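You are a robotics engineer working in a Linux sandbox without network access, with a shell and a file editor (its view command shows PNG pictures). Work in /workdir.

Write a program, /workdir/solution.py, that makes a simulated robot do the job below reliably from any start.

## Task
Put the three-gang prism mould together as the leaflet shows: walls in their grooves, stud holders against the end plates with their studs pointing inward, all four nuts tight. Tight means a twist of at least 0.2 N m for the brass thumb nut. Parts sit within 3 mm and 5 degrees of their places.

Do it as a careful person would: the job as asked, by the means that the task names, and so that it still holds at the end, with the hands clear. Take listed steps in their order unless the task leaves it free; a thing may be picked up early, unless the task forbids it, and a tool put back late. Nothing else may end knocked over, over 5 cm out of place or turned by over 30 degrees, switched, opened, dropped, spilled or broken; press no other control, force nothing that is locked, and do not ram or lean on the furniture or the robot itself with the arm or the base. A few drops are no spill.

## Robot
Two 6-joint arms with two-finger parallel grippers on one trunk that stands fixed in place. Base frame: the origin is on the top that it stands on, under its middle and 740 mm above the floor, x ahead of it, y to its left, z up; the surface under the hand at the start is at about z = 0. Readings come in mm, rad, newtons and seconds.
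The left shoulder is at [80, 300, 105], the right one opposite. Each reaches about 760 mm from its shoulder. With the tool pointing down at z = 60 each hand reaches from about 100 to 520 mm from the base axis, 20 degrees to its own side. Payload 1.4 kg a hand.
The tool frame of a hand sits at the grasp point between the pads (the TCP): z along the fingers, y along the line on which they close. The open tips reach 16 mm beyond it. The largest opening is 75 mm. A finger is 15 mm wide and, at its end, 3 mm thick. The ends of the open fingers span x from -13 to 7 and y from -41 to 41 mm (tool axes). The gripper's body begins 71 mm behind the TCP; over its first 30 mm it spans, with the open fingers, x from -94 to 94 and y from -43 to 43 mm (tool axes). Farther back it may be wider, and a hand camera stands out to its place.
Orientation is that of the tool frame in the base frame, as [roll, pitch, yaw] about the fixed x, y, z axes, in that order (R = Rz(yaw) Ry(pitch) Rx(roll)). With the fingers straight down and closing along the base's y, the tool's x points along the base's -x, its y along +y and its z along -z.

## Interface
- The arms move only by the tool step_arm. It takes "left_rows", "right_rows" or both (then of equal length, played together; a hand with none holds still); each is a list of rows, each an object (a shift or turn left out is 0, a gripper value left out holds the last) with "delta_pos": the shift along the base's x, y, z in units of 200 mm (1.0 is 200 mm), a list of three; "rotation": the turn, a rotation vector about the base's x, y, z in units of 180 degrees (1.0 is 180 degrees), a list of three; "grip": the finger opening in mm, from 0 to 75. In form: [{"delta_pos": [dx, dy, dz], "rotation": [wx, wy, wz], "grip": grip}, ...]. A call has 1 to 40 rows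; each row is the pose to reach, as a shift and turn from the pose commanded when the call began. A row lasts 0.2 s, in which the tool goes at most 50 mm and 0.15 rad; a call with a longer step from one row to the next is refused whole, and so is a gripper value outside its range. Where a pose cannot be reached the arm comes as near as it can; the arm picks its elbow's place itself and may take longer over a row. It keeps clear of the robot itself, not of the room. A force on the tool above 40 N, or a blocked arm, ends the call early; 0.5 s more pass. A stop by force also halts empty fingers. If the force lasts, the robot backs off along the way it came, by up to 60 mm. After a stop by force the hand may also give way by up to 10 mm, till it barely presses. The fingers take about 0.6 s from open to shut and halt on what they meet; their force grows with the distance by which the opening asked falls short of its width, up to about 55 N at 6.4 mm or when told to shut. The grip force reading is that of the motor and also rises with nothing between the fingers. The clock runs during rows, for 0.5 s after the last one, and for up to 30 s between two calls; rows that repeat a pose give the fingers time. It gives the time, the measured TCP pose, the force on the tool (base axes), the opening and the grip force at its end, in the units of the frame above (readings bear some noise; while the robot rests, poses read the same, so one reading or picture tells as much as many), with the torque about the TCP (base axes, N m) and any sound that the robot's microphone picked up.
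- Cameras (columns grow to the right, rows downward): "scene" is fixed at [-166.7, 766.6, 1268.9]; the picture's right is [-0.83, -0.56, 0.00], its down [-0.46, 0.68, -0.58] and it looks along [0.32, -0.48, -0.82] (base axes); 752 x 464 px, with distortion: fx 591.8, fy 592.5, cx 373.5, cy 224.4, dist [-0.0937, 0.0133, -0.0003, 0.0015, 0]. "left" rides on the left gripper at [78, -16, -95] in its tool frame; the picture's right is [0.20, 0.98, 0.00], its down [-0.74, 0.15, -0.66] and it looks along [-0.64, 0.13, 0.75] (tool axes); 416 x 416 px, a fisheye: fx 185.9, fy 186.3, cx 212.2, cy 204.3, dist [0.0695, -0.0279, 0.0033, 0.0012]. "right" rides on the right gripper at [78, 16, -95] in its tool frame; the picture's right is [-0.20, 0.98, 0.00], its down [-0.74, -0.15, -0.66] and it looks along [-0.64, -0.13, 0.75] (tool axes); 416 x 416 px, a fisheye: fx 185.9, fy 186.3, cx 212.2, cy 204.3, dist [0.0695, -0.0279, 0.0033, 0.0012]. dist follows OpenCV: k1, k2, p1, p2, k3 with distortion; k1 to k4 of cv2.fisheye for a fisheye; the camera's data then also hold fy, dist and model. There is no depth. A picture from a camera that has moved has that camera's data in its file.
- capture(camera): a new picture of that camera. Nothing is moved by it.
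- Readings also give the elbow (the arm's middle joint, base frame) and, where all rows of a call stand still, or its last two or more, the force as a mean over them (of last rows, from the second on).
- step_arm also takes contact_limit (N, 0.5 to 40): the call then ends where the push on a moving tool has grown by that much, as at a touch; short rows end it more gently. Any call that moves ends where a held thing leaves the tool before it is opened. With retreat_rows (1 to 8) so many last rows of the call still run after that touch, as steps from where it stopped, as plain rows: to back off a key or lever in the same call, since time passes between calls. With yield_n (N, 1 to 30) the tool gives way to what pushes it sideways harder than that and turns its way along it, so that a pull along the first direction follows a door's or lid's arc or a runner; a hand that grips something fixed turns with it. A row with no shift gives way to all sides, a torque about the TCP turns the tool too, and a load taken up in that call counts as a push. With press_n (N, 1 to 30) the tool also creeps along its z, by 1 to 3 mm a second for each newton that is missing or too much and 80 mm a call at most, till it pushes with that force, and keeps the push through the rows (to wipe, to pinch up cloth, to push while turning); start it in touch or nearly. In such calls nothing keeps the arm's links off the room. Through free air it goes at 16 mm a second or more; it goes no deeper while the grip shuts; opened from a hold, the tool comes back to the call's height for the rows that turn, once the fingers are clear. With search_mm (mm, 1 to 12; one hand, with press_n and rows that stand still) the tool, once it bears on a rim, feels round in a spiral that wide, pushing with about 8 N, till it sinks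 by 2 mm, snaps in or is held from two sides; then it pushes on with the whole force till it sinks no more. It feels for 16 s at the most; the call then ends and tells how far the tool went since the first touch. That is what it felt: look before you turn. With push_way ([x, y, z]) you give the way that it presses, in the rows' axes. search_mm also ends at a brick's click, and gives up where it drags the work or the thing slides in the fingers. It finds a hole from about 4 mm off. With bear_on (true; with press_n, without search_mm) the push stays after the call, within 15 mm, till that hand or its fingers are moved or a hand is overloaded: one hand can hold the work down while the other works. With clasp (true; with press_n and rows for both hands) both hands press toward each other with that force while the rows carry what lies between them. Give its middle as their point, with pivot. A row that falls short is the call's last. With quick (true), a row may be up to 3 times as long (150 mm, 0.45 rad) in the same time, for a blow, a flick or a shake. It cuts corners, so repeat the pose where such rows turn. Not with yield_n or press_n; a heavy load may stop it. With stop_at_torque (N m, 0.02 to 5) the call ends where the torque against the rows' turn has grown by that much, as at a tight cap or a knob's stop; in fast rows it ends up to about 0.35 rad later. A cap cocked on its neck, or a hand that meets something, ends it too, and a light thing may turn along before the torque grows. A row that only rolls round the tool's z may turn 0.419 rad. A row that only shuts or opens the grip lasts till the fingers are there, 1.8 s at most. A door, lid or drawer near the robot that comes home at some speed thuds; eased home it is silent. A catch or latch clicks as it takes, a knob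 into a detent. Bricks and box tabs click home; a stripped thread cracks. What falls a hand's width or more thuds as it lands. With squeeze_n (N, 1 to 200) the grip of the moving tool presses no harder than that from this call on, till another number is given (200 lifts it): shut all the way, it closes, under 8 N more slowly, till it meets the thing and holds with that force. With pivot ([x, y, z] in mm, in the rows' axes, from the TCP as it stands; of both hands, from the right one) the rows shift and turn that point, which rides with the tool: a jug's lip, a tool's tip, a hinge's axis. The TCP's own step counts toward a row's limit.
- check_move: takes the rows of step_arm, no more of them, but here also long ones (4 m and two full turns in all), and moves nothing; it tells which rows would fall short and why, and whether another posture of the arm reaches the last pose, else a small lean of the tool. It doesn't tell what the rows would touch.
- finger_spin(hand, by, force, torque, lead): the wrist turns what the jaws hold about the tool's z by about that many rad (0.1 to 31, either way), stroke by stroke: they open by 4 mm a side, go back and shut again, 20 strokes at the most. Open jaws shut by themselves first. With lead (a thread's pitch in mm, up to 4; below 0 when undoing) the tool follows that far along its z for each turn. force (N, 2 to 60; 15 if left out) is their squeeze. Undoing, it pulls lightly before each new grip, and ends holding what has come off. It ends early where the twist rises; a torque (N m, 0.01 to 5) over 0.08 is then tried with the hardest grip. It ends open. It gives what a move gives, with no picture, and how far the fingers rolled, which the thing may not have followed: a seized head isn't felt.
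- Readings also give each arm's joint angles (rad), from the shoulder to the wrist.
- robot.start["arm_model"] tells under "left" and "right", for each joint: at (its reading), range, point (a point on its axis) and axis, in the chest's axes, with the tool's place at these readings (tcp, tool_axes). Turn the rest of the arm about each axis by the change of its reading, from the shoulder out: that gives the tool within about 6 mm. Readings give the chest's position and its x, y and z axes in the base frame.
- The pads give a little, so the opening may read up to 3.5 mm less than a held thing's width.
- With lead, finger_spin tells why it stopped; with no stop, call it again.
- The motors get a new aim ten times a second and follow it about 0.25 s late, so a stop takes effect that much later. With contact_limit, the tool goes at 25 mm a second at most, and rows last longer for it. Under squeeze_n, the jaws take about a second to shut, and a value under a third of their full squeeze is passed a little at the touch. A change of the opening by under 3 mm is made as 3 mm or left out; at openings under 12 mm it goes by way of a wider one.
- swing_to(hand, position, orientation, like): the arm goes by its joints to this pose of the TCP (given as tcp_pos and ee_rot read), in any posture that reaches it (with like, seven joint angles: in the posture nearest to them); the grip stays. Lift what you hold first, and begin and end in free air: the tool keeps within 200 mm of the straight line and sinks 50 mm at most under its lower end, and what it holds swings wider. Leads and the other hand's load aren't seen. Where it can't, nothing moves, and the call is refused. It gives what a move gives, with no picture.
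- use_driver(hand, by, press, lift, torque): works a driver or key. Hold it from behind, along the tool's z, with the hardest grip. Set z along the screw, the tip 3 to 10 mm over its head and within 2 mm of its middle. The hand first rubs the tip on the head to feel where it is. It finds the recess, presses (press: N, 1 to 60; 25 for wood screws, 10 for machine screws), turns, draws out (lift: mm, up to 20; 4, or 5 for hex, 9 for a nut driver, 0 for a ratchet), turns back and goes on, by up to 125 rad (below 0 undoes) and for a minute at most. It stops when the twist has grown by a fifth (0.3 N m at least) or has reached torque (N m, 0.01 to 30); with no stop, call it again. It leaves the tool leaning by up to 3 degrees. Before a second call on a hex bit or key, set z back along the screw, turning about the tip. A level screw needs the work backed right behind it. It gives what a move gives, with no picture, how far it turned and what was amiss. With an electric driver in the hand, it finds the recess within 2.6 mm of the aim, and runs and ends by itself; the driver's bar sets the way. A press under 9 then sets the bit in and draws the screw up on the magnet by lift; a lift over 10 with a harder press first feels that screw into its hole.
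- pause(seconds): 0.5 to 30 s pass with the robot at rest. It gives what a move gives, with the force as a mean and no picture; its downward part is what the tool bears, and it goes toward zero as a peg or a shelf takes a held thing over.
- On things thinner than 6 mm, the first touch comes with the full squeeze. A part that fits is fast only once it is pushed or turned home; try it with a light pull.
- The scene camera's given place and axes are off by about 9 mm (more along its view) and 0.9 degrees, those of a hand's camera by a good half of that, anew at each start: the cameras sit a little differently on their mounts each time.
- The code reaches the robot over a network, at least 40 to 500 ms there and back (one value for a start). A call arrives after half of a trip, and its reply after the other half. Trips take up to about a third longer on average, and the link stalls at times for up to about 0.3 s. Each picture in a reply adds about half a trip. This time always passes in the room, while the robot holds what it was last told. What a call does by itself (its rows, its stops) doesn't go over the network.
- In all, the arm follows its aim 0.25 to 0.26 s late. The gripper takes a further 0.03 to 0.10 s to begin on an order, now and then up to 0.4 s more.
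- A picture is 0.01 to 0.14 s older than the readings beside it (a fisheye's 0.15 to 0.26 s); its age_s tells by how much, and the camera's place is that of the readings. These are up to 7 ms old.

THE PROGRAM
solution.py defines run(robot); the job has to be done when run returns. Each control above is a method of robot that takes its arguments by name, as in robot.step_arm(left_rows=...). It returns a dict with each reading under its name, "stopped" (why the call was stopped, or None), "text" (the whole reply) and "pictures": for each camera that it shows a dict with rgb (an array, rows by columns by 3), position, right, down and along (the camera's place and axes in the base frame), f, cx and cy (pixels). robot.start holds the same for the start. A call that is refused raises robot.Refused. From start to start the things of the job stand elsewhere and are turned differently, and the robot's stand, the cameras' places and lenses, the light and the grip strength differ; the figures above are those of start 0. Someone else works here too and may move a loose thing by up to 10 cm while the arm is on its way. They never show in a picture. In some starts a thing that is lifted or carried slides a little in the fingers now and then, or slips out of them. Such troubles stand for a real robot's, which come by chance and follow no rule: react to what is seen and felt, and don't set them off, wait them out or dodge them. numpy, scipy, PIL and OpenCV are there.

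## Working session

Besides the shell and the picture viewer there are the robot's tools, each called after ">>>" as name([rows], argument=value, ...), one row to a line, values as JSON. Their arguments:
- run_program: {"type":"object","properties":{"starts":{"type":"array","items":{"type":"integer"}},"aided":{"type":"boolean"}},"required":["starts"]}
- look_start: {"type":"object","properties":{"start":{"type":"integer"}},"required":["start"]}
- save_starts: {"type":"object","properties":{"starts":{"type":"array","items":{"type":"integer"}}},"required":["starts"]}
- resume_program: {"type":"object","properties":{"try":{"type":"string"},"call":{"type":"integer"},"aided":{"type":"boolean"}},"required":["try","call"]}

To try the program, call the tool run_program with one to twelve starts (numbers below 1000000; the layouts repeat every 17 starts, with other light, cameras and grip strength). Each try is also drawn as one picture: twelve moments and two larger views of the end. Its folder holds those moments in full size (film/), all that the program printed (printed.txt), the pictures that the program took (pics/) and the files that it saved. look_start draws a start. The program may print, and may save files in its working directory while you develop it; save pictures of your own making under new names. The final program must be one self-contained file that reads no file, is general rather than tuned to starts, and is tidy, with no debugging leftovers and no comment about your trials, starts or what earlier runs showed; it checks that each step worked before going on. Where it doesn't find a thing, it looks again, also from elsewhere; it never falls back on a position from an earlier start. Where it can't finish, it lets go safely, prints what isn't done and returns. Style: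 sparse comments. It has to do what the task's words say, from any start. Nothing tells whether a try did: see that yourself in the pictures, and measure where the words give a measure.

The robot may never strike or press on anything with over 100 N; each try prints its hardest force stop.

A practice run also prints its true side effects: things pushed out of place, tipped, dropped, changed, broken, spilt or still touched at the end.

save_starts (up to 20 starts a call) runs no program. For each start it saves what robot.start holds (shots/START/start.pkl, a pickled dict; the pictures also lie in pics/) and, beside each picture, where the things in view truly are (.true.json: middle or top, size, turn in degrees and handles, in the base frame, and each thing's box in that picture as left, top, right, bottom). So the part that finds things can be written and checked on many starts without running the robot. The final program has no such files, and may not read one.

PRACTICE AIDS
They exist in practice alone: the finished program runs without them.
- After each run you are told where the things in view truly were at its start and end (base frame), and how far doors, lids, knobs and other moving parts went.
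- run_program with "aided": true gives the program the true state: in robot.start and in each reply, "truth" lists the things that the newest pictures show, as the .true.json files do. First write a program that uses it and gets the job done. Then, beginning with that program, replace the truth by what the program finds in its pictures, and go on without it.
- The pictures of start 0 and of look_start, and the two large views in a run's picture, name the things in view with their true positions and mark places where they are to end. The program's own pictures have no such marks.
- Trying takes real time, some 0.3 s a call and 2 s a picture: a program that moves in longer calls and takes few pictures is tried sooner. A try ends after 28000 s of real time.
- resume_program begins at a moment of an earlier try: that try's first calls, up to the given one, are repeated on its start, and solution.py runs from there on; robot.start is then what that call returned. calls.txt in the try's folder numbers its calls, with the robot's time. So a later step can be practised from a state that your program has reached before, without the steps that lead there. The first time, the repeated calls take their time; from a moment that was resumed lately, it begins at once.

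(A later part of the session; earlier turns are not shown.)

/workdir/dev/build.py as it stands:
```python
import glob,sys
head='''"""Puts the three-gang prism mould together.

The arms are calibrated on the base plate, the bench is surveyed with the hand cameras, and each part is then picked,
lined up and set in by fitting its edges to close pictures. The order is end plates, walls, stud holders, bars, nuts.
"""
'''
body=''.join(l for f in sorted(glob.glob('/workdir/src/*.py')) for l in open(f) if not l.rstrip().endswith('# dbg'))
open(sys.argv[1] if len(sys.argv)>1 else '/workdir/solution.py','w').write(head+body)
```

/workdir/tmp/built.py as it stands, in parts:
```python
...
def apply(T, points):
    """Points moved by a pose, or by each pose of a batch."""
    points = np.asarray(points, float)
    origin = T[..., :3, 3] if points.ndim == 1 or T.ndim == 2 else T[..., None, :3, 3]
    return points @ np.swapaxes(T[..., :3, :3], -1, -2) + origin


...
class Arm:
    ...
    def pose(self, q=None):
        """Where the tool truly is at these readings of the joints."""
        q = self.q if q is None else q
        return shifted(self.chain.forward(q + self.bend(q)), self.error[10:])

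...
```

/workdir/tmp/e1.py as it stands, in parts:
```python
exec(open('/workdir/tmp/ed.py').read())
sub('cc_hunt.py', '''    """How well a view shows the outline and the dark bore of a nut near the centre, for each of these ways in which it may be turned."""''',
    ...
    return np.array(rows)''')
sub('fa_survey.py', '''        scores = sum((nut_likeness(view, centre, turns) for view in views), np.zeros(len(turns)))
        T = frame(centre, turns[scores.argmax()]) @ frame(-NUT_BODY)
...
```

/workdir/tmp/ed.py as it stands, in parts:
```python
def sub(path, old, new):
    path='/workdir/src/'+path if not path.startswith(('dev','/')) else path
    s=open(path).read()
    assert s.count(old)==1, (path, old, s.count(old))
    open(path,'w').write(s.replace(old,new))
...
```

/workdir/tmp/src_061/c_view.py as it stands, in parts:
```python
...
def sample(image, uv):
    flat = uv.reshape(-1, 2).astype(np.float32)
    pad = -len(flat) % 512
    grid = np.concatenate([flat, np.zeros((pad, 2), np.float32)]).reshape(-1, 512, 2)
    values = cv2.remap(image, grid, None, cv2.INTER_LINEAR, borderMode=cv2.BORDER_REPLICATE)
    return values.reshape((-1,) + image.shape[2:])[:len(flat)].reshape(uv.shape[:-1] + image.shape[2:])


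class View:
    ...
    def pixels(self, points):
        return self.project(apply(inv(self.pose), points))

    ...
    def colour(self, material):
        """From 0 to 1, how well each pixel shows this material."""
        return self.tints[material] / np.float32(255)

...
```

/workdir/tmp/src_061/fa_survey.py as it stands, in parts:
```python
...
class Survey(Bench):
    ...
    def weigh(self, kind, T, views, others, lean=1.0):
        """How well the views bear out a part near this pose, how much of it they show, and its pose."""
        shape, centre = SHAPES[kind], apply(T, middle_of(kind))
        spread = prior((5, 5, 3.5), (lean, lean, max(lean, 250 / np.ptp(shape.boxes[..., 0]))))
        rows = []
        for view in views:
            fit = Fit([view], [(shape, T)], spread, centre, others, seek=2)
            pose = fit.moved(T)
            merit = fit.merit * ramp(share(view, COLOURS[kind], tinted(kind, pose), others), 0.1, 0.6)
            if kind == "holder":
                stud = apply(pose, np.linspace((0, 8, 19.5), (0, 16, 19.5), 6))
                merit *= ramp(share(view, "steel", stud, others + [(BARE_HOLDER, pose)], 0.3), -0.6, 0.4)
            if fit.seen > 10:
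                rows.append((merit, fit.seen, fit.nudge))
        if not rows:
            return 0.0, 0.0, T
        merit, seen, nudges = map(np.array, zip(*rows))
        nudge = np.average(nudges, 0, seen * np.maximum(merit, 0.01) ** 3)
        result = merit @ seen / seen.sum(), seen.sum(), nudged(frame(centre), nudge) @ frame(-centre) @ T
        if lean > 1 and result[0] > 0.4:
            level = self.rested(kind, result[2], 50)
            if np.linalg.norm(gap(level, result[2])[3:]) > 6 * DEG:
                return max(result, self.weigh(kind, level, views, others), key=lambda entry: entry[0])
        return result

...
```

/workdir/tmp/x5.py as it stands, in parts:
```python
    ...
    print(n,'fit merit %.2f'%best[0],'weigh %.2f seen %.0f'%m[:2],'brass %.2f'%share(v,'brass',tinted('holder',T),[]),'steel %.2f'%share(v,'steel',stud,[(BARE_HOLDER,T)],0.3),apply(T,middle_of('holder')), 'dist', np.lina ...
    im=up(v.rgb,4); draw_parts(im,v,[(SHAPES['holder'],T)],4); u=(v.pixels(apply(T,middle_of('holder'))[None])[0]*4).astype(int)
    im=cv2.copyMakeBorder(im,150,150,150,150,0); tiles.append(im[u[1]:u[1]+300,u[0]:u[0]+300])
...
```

View /workdir/tmp/x5.png

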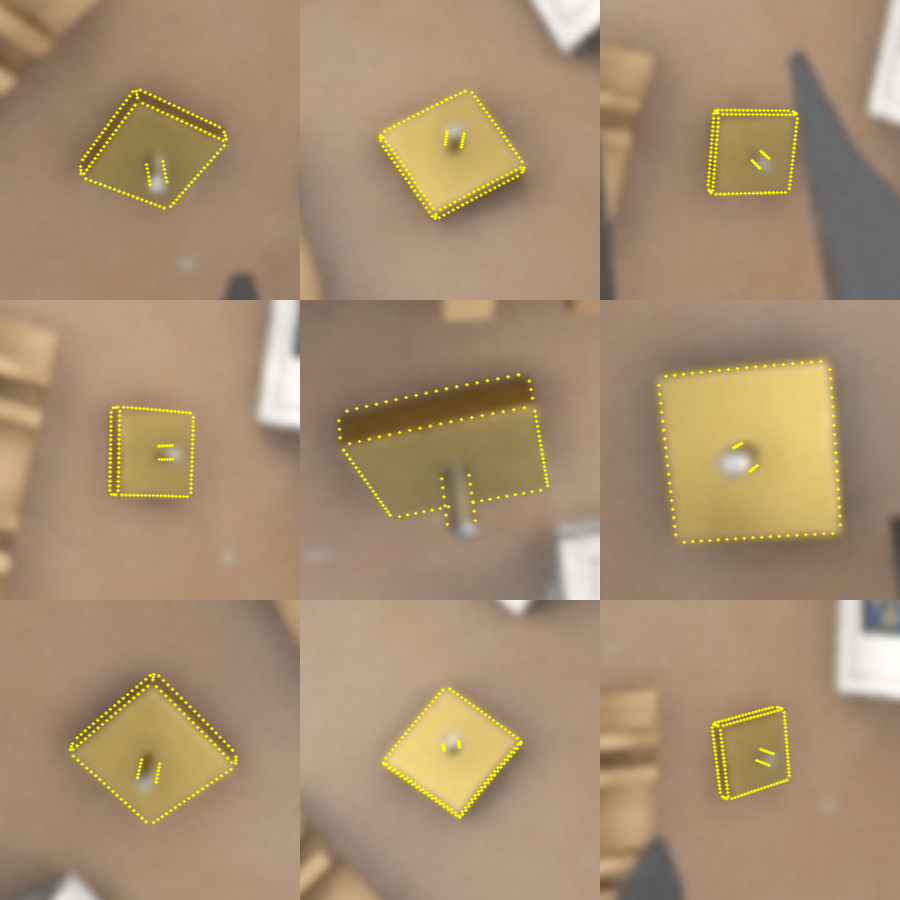

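```bash
cd /workdir; grep -n "holder\|HOLDER" src/b_shapes.py; cat >> tmp/x5.py <<'EOF'
EOF
python3 - <<'EOF'
s=open('/workdir/tmp/x5.py').read()
s=s.replace("    im=up(v.rgb,4)","    print('   along', [round(float(sample(v.colour('steel'), v.pixels(apply(T,np.array([(0,y,19.5)]))))[0]),2) for y in range(8,23,2)])\n    im=up(v.rgb,4)")
open('/workdir/tmp/x5.py','w').write(s)
EOF
python3 tmp/x5.py; sed -n 70,102p src/c_view.py
```

```text
117:    holder = Shape(2.0)
118:    holder.block(19.5, 4, 0, 39)
119:    holder.rod((0, 5, 19.5), (0, 18, 19.5), 3.0)
120:    holder.box((-2, 4, 17.5), (2, 19, 21.5))
144:    return dict(base=base, end=end, wall=wall, holder=holder, bar=bar, nut=nut, rack=rack, leaflet=leaflet)
148:BARE_HOLDER = Shape()
149:BARE_HOLDER.box(*SHAPES["holder"].boxes[0])
586 fit merit 0.71 weigh 0.73 seen 60 brass 0.90 steel 0.42 [ 450.38 -276.75   -5.01] dist 271.0
   along [0.0, 0.06, 0.35, 0.74, 0.98, 0.98, 0.76, 0.27]
645 fit merit 0.76 weigh 0.58 seen 38 brass 0.98 steel 0.17 [ 463.03 -239.74    3.94] dist 316.0
   along [0.0, 0.0, 0.06, 0.33, 0.48, 0.54, 0.4, 0.22]
647 fit merit 0.69 weigh 0.55 seen 32 brass 0.96 steel 0.20 [ 448.49 -254.99    4.21] dist 347.0
   along [0.01, 0.04, 0.17, 0.33, 0.45, 0.42, 0.37, 0.25]
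665 fit merit 0.72 weigh 0.50 seen 42 brass 0.92 steel 0.10 [ 452.74 -241.66   -0.17] dist 352.0
   along [0.0, 0.0, 0.05, 0.15, 0.3, 0.38, 0.34, 0.17]
700 fit merit 0.68 weigh 0.51 seen 97 brass 0.96 steel 0.13 [ 463.69 -272.64  -15.64] dist 167.0
   along [0.06, 0.07, 0.06, 0.1, 0.42, 0.95, 0.91, 0.36]
705 fit merit 0.91 weigh 0.91 seen 71 brass 1.00 steel 0.86 [ 472.75 -277.43    2.88] dist 177.0
   along [0.56, 0.77, 0.93, 1.0, 1.0, 1.0, 1.0, 1.0]
710 fit merit 0.77 weigh 0.56 seen 48 brass 0.97 steel 0.11 [ 451.32 -279.32    0.38] dist 264.0
   along [0.0, 0.0, 0.01, 0.1, 0.49, 0.61, 0.48, 0.2]
714 fit merit 0.91 weigh 0.74 seen 28 brass 1.00 steel 0.21 [ 446.12 -246.04   -6.97] dist 343.0
   along [0.1, 0.16, 0.21, 0.27, 0.33, 0.38, 0.33, 0.28]
732 fit merit 0.63 weigh 0.41 seen 29 brass 0.92 steel 0.03 [ 441.7  -258.63   -8.63] dist 381.0
   along [0.0, 0.0, 0.0, 0.03, 0.12, 0.12, 0.06, 0.02]

    @cached_property
    def ridges(self):
        """Thinned edges as vectors at twice their angle."""
        image = cv2.GaussianBlur(self.image(), (0, 0), 0.8)
        gx, gy = [steps(cv2.Sobel(image, -1, dx, 1 - dx, scale=1 / 8), image) for dx in (1, 0)]
        xx, xy, yy = np.sum(gx * gx, -1), np.sum(gx * gy, -1), np.sum(gy * gy, -1)
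        level = cv2.blur(image.mean(-1), (9, 9)) / 100 + 0.2
        strength, angle = np.sqrt(np.hypot(xx - yy, 2 * xy) / level), np.arctan2(2 * xy, xx - yy)
        grid = np.stack(np.meshgrid(*[np.arange(n, dtype=np.float32) for n in strength.shape[::-1]]), -1)
        across = np.stack([np.cos(angle / 2), np.sin(angle / 2)], -1)
        ridge = np.maximum(*[cv2.remap(strength, grid + s * across, None, cv2.INTER_LINEAR) for s in (-1, 1)]) <= strength
        return ((clearness(strength) * ridge * self.mask)[..., None] * np.stack([np.cos(angle), np.sin(angle)], -1)).astype(np.float16)

    @lru_cache(16)
    def field(self, blur):
        return cv2.GaussianBlur(self.ridges.astype(np.float32), (0, 0), blur) * (2.5 * blur)

    @cached_property
    def tints(self):
        r, g, b = np.moveaxis(np.log(cv2.GaussianBlur(self.image(), (0, 0), 0.8) + 6), -1, 0)
        lit = self.mask > 0
        warm, yellow = r - b, g - 0.46 * r - 0.54 * b
        warm, yellow = warm - np.percentile(warm[lit], 15), yellow - np.median(yellow[lit])
        grey, top = ramp(warm, 0.48, 0.22) * ramp(warm, -0.4, -0.2), np.median(np.r_[warm[lit & (warm > 0.3)], 0.6])
        tints = dict(steel=grey, blue=ramp(warm, -0.2, -0.45), brass=ramp(yellow, 0.09, 0.2) * ramp(warm, 0.3, 0.5),
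                     wood=ramp(warm - top, 0.03, 0.2), white=grey * ramp(g - np.median(g[lit]), 0.15, 0.45))
        return {material: np.rint(255 * tint).astype(np.uint8) for material, tint in tints.items()}

    @lru_cache(8)
    def colour(self, material):
        """From 0 to 1, how well each pixel shows this material."""
        return self.tints[material] / np.float32(255)
```

```bash
cd /workdir; python3 - <<'EOF'
exec(open('/workdir/tmp/ed.py').read())
sub('fa_survey.py', '''                stud = apply(pose, np.linspace((0, 8, 19.5), (0, 16, 19.5), 6))
''', '''                # A stud that points up mirrors the brass on all but its tip.
                stud = apply(pose, [(0, y, 19.5) for y in (np.linspace(16, 19, 6) if pose[2, 1] > 0.9 else np.linspace(8, 16, 6))])
''')
EOF
python3 tmp/x5.py | grep -v along; head -30 tmp/chk2.py | cut -c1-220; cat tmp/ends57.py; cat tmp/shut.py
```

```text
586 fit merit 0.71 weigh 0.73 seen 60 brass 0.90 steel 0.42 [ 450.38 -276.75   -5.01] dist 271.0
645 fit merit 0.76 weigh 0.76 seen 38 brass 0.98 steel 0.17 [ 463.03 -239.74    3.94] dist 316.0
647 fit merit 0.69 weigh 0.67 seen 32 brass 0.96 steel 0.20 [ 448.49 -254.99    4.21] dist 347.0
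665 fit merit 0.72 weigh 0.69 seen 42 brass 0.92 steel 0.10 [ 452.74 -241.66   -0.17] dist 352.0
700 fit merit 0.68 weigh 0.70 seen 97 brass 0.96 steel 0.13 [ 463.69 -272.64  -15.64] dist 167.0
705 fit merit 0.91 weigh 0.91 seen 71 brass 1.00 steel 0.86 [ 472.75 -277.43    2.88] dist 177.0
710 fit merit 0.77 weigh 0.78 seen 48 brass 0.97 steel 0.11 [ 451.32 -279.32    0.38] dist 264.0
714 fit merit 0.91 weigh 0.88 seen 28 brass 1.00 steel 0.21 [ 446.12 -246.04   -6.97] dist 343.0
732 fit merit 0.63 weigh 0.48 seen 29 brass 0.92 steel 0.03 [ 441.7  -258.63   -8.63] dist 381.0
exec(open('/workdir/dev/phys.py').read())
D = {
112: "B 354 -44 -82|e 367 -138 30 -82;340 50 30 98|w 378 -41 30 -82;329 -48 30 -82;279 -55 30 -82;428 -33 30 98|h 294 24 30 -82;364 -120 30 98;414 -112 30 98;314 -127 30 98|b 367 -138 55 -81;341 50 55 99|n 389 58 68 0;29
113: "B 400 -50 -93|e 395 -145 30 -93;405 45 30 87|w 475 -53 30 -93;375 -49 30 -93;425 -51 30 -93;325 -46 30 -93|h 454 23 30 -93;404 26 30 -93;354 29 30 -93;347 -124 30 87;447 -129 30 87;397 -126 30 87|b 405 45 55 -92;39
114: "B 399 -29 -90|e 400 65 30 90;398 -124 30 -91|w 374 -29 30 -91;324 -29 30 89;474 -30 30 -91;424 -30 30 -90|h 348 -105 30 89;450 46 30 -91;349 47 30 -90;448 -106 30 90;400 47 30 -90;399 -105 30 89|b 400 65 55 90;399 
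115: "B 349 -23 -88|e 352 -118 30 -89;346 72 30 92|w 374 -23 30 -88;274 -25 30 -88;324 -24 30 92;424 -21 30 -88|h 347 53 30 -88;297 51 30 -88;301 -101 30 91;352 -99 30 91;401 -98 30 92;397 55 30 -88|b 347 71 55 92;352 -1
116: "B 341 -90 -90|e 341 5 30 90;342 -185 30 -90|w 266 -90 30 90;366 -90 30 90;417 -90 30 90;317 -90 30 90|h 290 -14 30 -90;292 -166 30 90;342 -166 30 90;392 -166 30 90;391 -14 30 -90;341 -14 30 -90|b 341 5 55 -89;340 -
117: "B 356 -41 -96|e 366 53 30 84;347 -136 30 -96|w 381 -44 30 -96;431 -49 30 84;332 -39 30 -96;282 -34 30 84|h 413 29 30 -96;364 34 30 -96;314 39 30 -96;300 -113 30 84;399 -123 30 84;349 -117 30 84|b 366 54 55 85;346 -
118: "B 379 -34 -85|e 387 -129 30 -85;371 60 30 95|w 304 -42 30 -85;454 -28 30 -85;354 -37 30 -85;404 -33 30 -85|h 336 -115 30 95;323 37 30 -85;372 41 30 -85;435 -106 30 95;423 46 30 -85;386 -111 30 95|b 371 60 55 96;388
119: "B 385 -34 -96|e 395 60 30 84;376 -128 30 -96|w 311 -26 30 84;361 -31 30 -96;461 -41 30 84;411 -37 30 84|h 393 42 30 -96;344 47 30 -96;328 -104 30 84;378 -110 30 84;444 36 30 -96;429 -115 30 84|b 396 60 55 -95;376 -
121: "B 366 -28 -95|e 375 66 30 85;357 -122 30 -95|w 391 -30 30 -95;341 -26 30 -95;291 -21 30 -95;441 -34 30 -95|h 373 48 30 -95;323 52 30 -95;309 -99 30 85;359 -104 30 85;409 -108 30 85;423 43 30 -96|b 375 67 55 86;357 
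122: "B 385 -78 -84|e 376 16 30 96;396 -173 30 -84|w 460 -71 30 -84;411 -76 30 -84;361 -82 30 -84;311 -87 30 -84|h 378 -3 30 -84;328 -8 30 -84;444 -149 30 96;394 -155 30 96;344 -160 30 96|b 397 -173 55 -84;376 16 55 97|n
123: "B 323 -59 -88|e 327 -154 30 -88;320 35 30 92|w 399 -57 30 -88;348 -59 30 -88;299 -60 30 -88;249 -62 30 -88|h 271 15 30 -88;277 -138 30 92;326 -135 30 92;377 -134 30 92|b 326 -155 55 92;321 35 55 -88|n 270 34 68 0;3
154: "B 401 137 -139|e 473 199 30 41;329 75 30 -140|w 450 80 30 -139;417 118 30 -139;385 156 30 -139;352 194 30 -140|h 310 125 30 40;491 149 30 -139;343 87 30 40;459 187 30 -139;426 224 30 -139;376 50 30 41|b 474 199 55 
}
PL = dict(e=[(s*95,0,30) for s in (1,-1)], w=[(0,y,30) for y in (-75,-25,25,75)], h=[(s*76,y,30) for s in (1,-1) for y in (-50,0,50)],
          b=[(s*95,0,55) for s in (1,-1)], n=[(s*95,y,68) for s in (1,-1) for y in (-50,50)])
for s, t in D.items():
    g = t.split('|'); bx, by, ba = map(float, g[0].split()[1:]); B = inv(flat_pose(bx, by, 0, ba*DEG)); out = []
    for x in g[1:]:
        k = x[0]; ds, an = [], []
        for r in x[2:].split(';'):
            px, py, pz, a = map(float, r.split()); p = apply(B, np.array((px, py, pz)))
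            ds.append(np.linalg.norm(np.array(PL[k]) - p, axis=1).min())
            d = (a - ba + 180) % 360 - 180
            if k in 'eh': an.append(abs((d - (0 if (p[0] > 0) == (k == 'e') else 180) + 180) % 360 - 180))
            elif k != 'n': an.append(abs((d + 90) % 180 - 90))
        out.append('%s x%d %.1fmm %s' % (k, len(ds), max(ds), '%.0fdeg' % max(an) if an else ''))
    print(s, ' | '.join(out))
import cv2, numpy as np, glob, os, sys
S = [112, 113, 114, 115, 116, 117, 118, 119, 121, 122, 123, 154]
tiles, frames = [], []
for s in S:
    d = 'runs/057_start%d' % s
    fs = sorted(glob.glob(d + '/pics/*.png'), key=lambda f: int(os.path.basename(f).split('_')[0]))
    im = cv2.imread(fs[-1]); im = cv2.resize(im[0:320, 50:370], (380, 380), interpolation=cv2.INTER_CUBIC)
    cv2.putText(im, '%d %s' % (s, os.path.basename(fs[-1])), (4, 18), 0, 0.6, (0, 255, 255), 2); tiles.append(im)
    im = cv2.imread(sorted(glob.glob(d + '/film/*.png'))[-1]); im = cv2.resize(im, (480, 300), interpolation=cv2.INTER_AREA)
    cv2.putText(im, str(s), (4, 18), 0, 0.6, (0, 255, 255), 2); frames.append(im)
cv2.imwrite('tmp/ends.png', np.vstack([np.hstack(tiles[i:i + 4]) for i in (0, 4, 8)]))
cv2.imwrite('tmp/ends2.png', np.vstack([np.hstack(frames[i:i + 3]) for i in (0, 3, 6, 9)]))
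import cv2, numpy as np, glob, os
T = dict(left=cv2.imread('runs/056_start110/pics/801_left.png'), right=cv2.imread('runs/056_start106/pics/588_right.png'))
def grad(im):
    g = np.log(cv2.GaussianBlur(im.mean(2).astype(np.float32), (0, 0), 1.5) + 10); return g
hits = []
for d in sorted(glob.glob('runs/05[67]_start*')):
    out = []
    for f in sorted(glob.glob(d + '/pics/*.png'), key=lambda f: int(os.path.basename(f).split('_')[0])):
        side = os.path.basename(f).split('_')[1][:-4]
        if side == 'scene': continue
        r = cv2.matchTemplate(grad(cv2.imread(f))[150:340, 130:290], grad(T[side])[185:300, 170:250], cv2.TM_CCOEFF_NORMED).max()
        out.append((r, f))
    out.sort(reverse=True); hits += [(r, f) for r, f in out[:3]]
tiles = []
for r, f in hits:
    im = cv2.resize(cv2.imread(f)[150:320, 125:295], (120, 120), interpolation=cv2.INTER_AREA)
    cv2.putText(im, f.split('/')[1][-3:] + ' ' + os.path.basename(f).split('_')[0] + ' %.2f' % r, (1, 11), 0, 0.4, (0, 255, 255), 1); tiles.append(im)
cv2.imwrite('tmp/shut.png', np.vstack([np.hstack(tiles[i:i + 12]) for i in range(0, 72, 12)]))
```

```bash
cd /workdir; python3 dev/build.py; python3 tmp/unused.py solution.py; awk 'length>140' solution.py | wc -l; wc -l solution.py; diff solution.py tmp/built.py
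```

```text
attrs never read []
defs never used ['__init__']
globals never used []
undefined []
0
2672 solution.py
1687,1688c1687
<                 # A stud that points up mirrors the brass on all but its tip.
<                 stud = apply(pose, [(0, y, 19.5) for y in (np.linspace(16, 19, 6) if pose[2, 1] > 0.9 else np.linspace(8, 16, 6))])
---
>                 stud = apply(pose, np.linspace((0, 8, 19.5), (0, 16, 19.5), 6))
2213c2212,2213
<                 options += [self.relay(part, here, starts, rest, self.righting(kind, rest, stage)) for part, here, starts in fallen[:2]]
---
>                 options += [self.relay(part, here, starts, rest, self.righting(kind, rest, stage)) for part, here, starts in fallen[:2]
>                             if kind == "nut" or abs(part.pose[2] - rest[2]).max() > 0.3]
```

```bash
cd /workdir; cp solution.py tmp/built.py; rm -rf tmp/src_063; cp -r src tmp/src_063; python3 -c "import ast;ast.parse(open('solution.py').read())"; grep -n "open(\|pickle\|truth\|imwrite\|\.save" solution.py | head; sed -n 1670,1700p solution.py
```

```text
            R = rot(unit(np.cross(up, Z)) * np.arccos(min(up[2], 1))) @ R
        points = (part_balls(kind, 0)[:, :3] - middle_of(kind)) @ R.T
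        floors = np.zeros(len(points)) if kind == "rack" else self.floor(middle[:2] + points[:, :2])
        heights = np.r_[np.unique(floors) - points[:, 2].min(), (floors - points[:, 2]).max()]
        middle[2] = heights[np.argmin(np.abs(heights - middle[2]))]
        return frame(middle, R) @ frame(-middle_of(kind))

    def weigh(self, kind, T, views, others, lean=1.0):
        """How well the views bear out a part near this pose, how much of it they show, and its pose."""
        shape, centre = SHAPES[kind], apply(T, middle_of(kind))
        spread = prior((5, 5, 3.5), (lean, lean, max(lean, 250 / np.ptp(shape.boxes[..., 0]))))
        rows = []
        for view in views:
            fit = Fit([view], [(shape, T)], spread, centre, others, seek=2)
            pose = fit.moved(T)
            merit = fit.merit * ramp(share(view, COLOURS[kind], tinted(kind, pose), others), 0.1, 0.6)
            if kind == "holder":
                # A stud that points up mirrors the brass on all but its tip.
                stud = apply(pose, [(0, y, 19.5) for y in (np.linspace(16, 19, 6) if pose[2, 1] > 0.9 else np.linspace(8, 16, 6))])
                merit *= ramp(share(view, "steel", stud, others + [(BARE_HOLDER, pose)], 0.3), -0.6, 0.4)
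            if fit.seen > 10:
                rows.append((merit, fit.seen, fit.nudge))
        if not rows:
            return 0.0, 0.0, T
        merit, seen, nudges = map(np.array, zip(*rows))
        nudge = np.average(nudges, 0, seen * np.maximum(merit, 0.01) ** 3)
        result = merit @ seen / seen.sum(), seen.sum(), nudged(frame(centre), nudge) @ frame(-centre) @ T
        if lean > 1 and result[0] > 0.4:
            level = self.rested(kind, result[2], 50)
            if np.linalg.norm(gap(level, result[2])[3:]) > 6 * DEG:
                return max(result, self.weigh(kind, level, views, others), key=lambda entry: entry[0])
```

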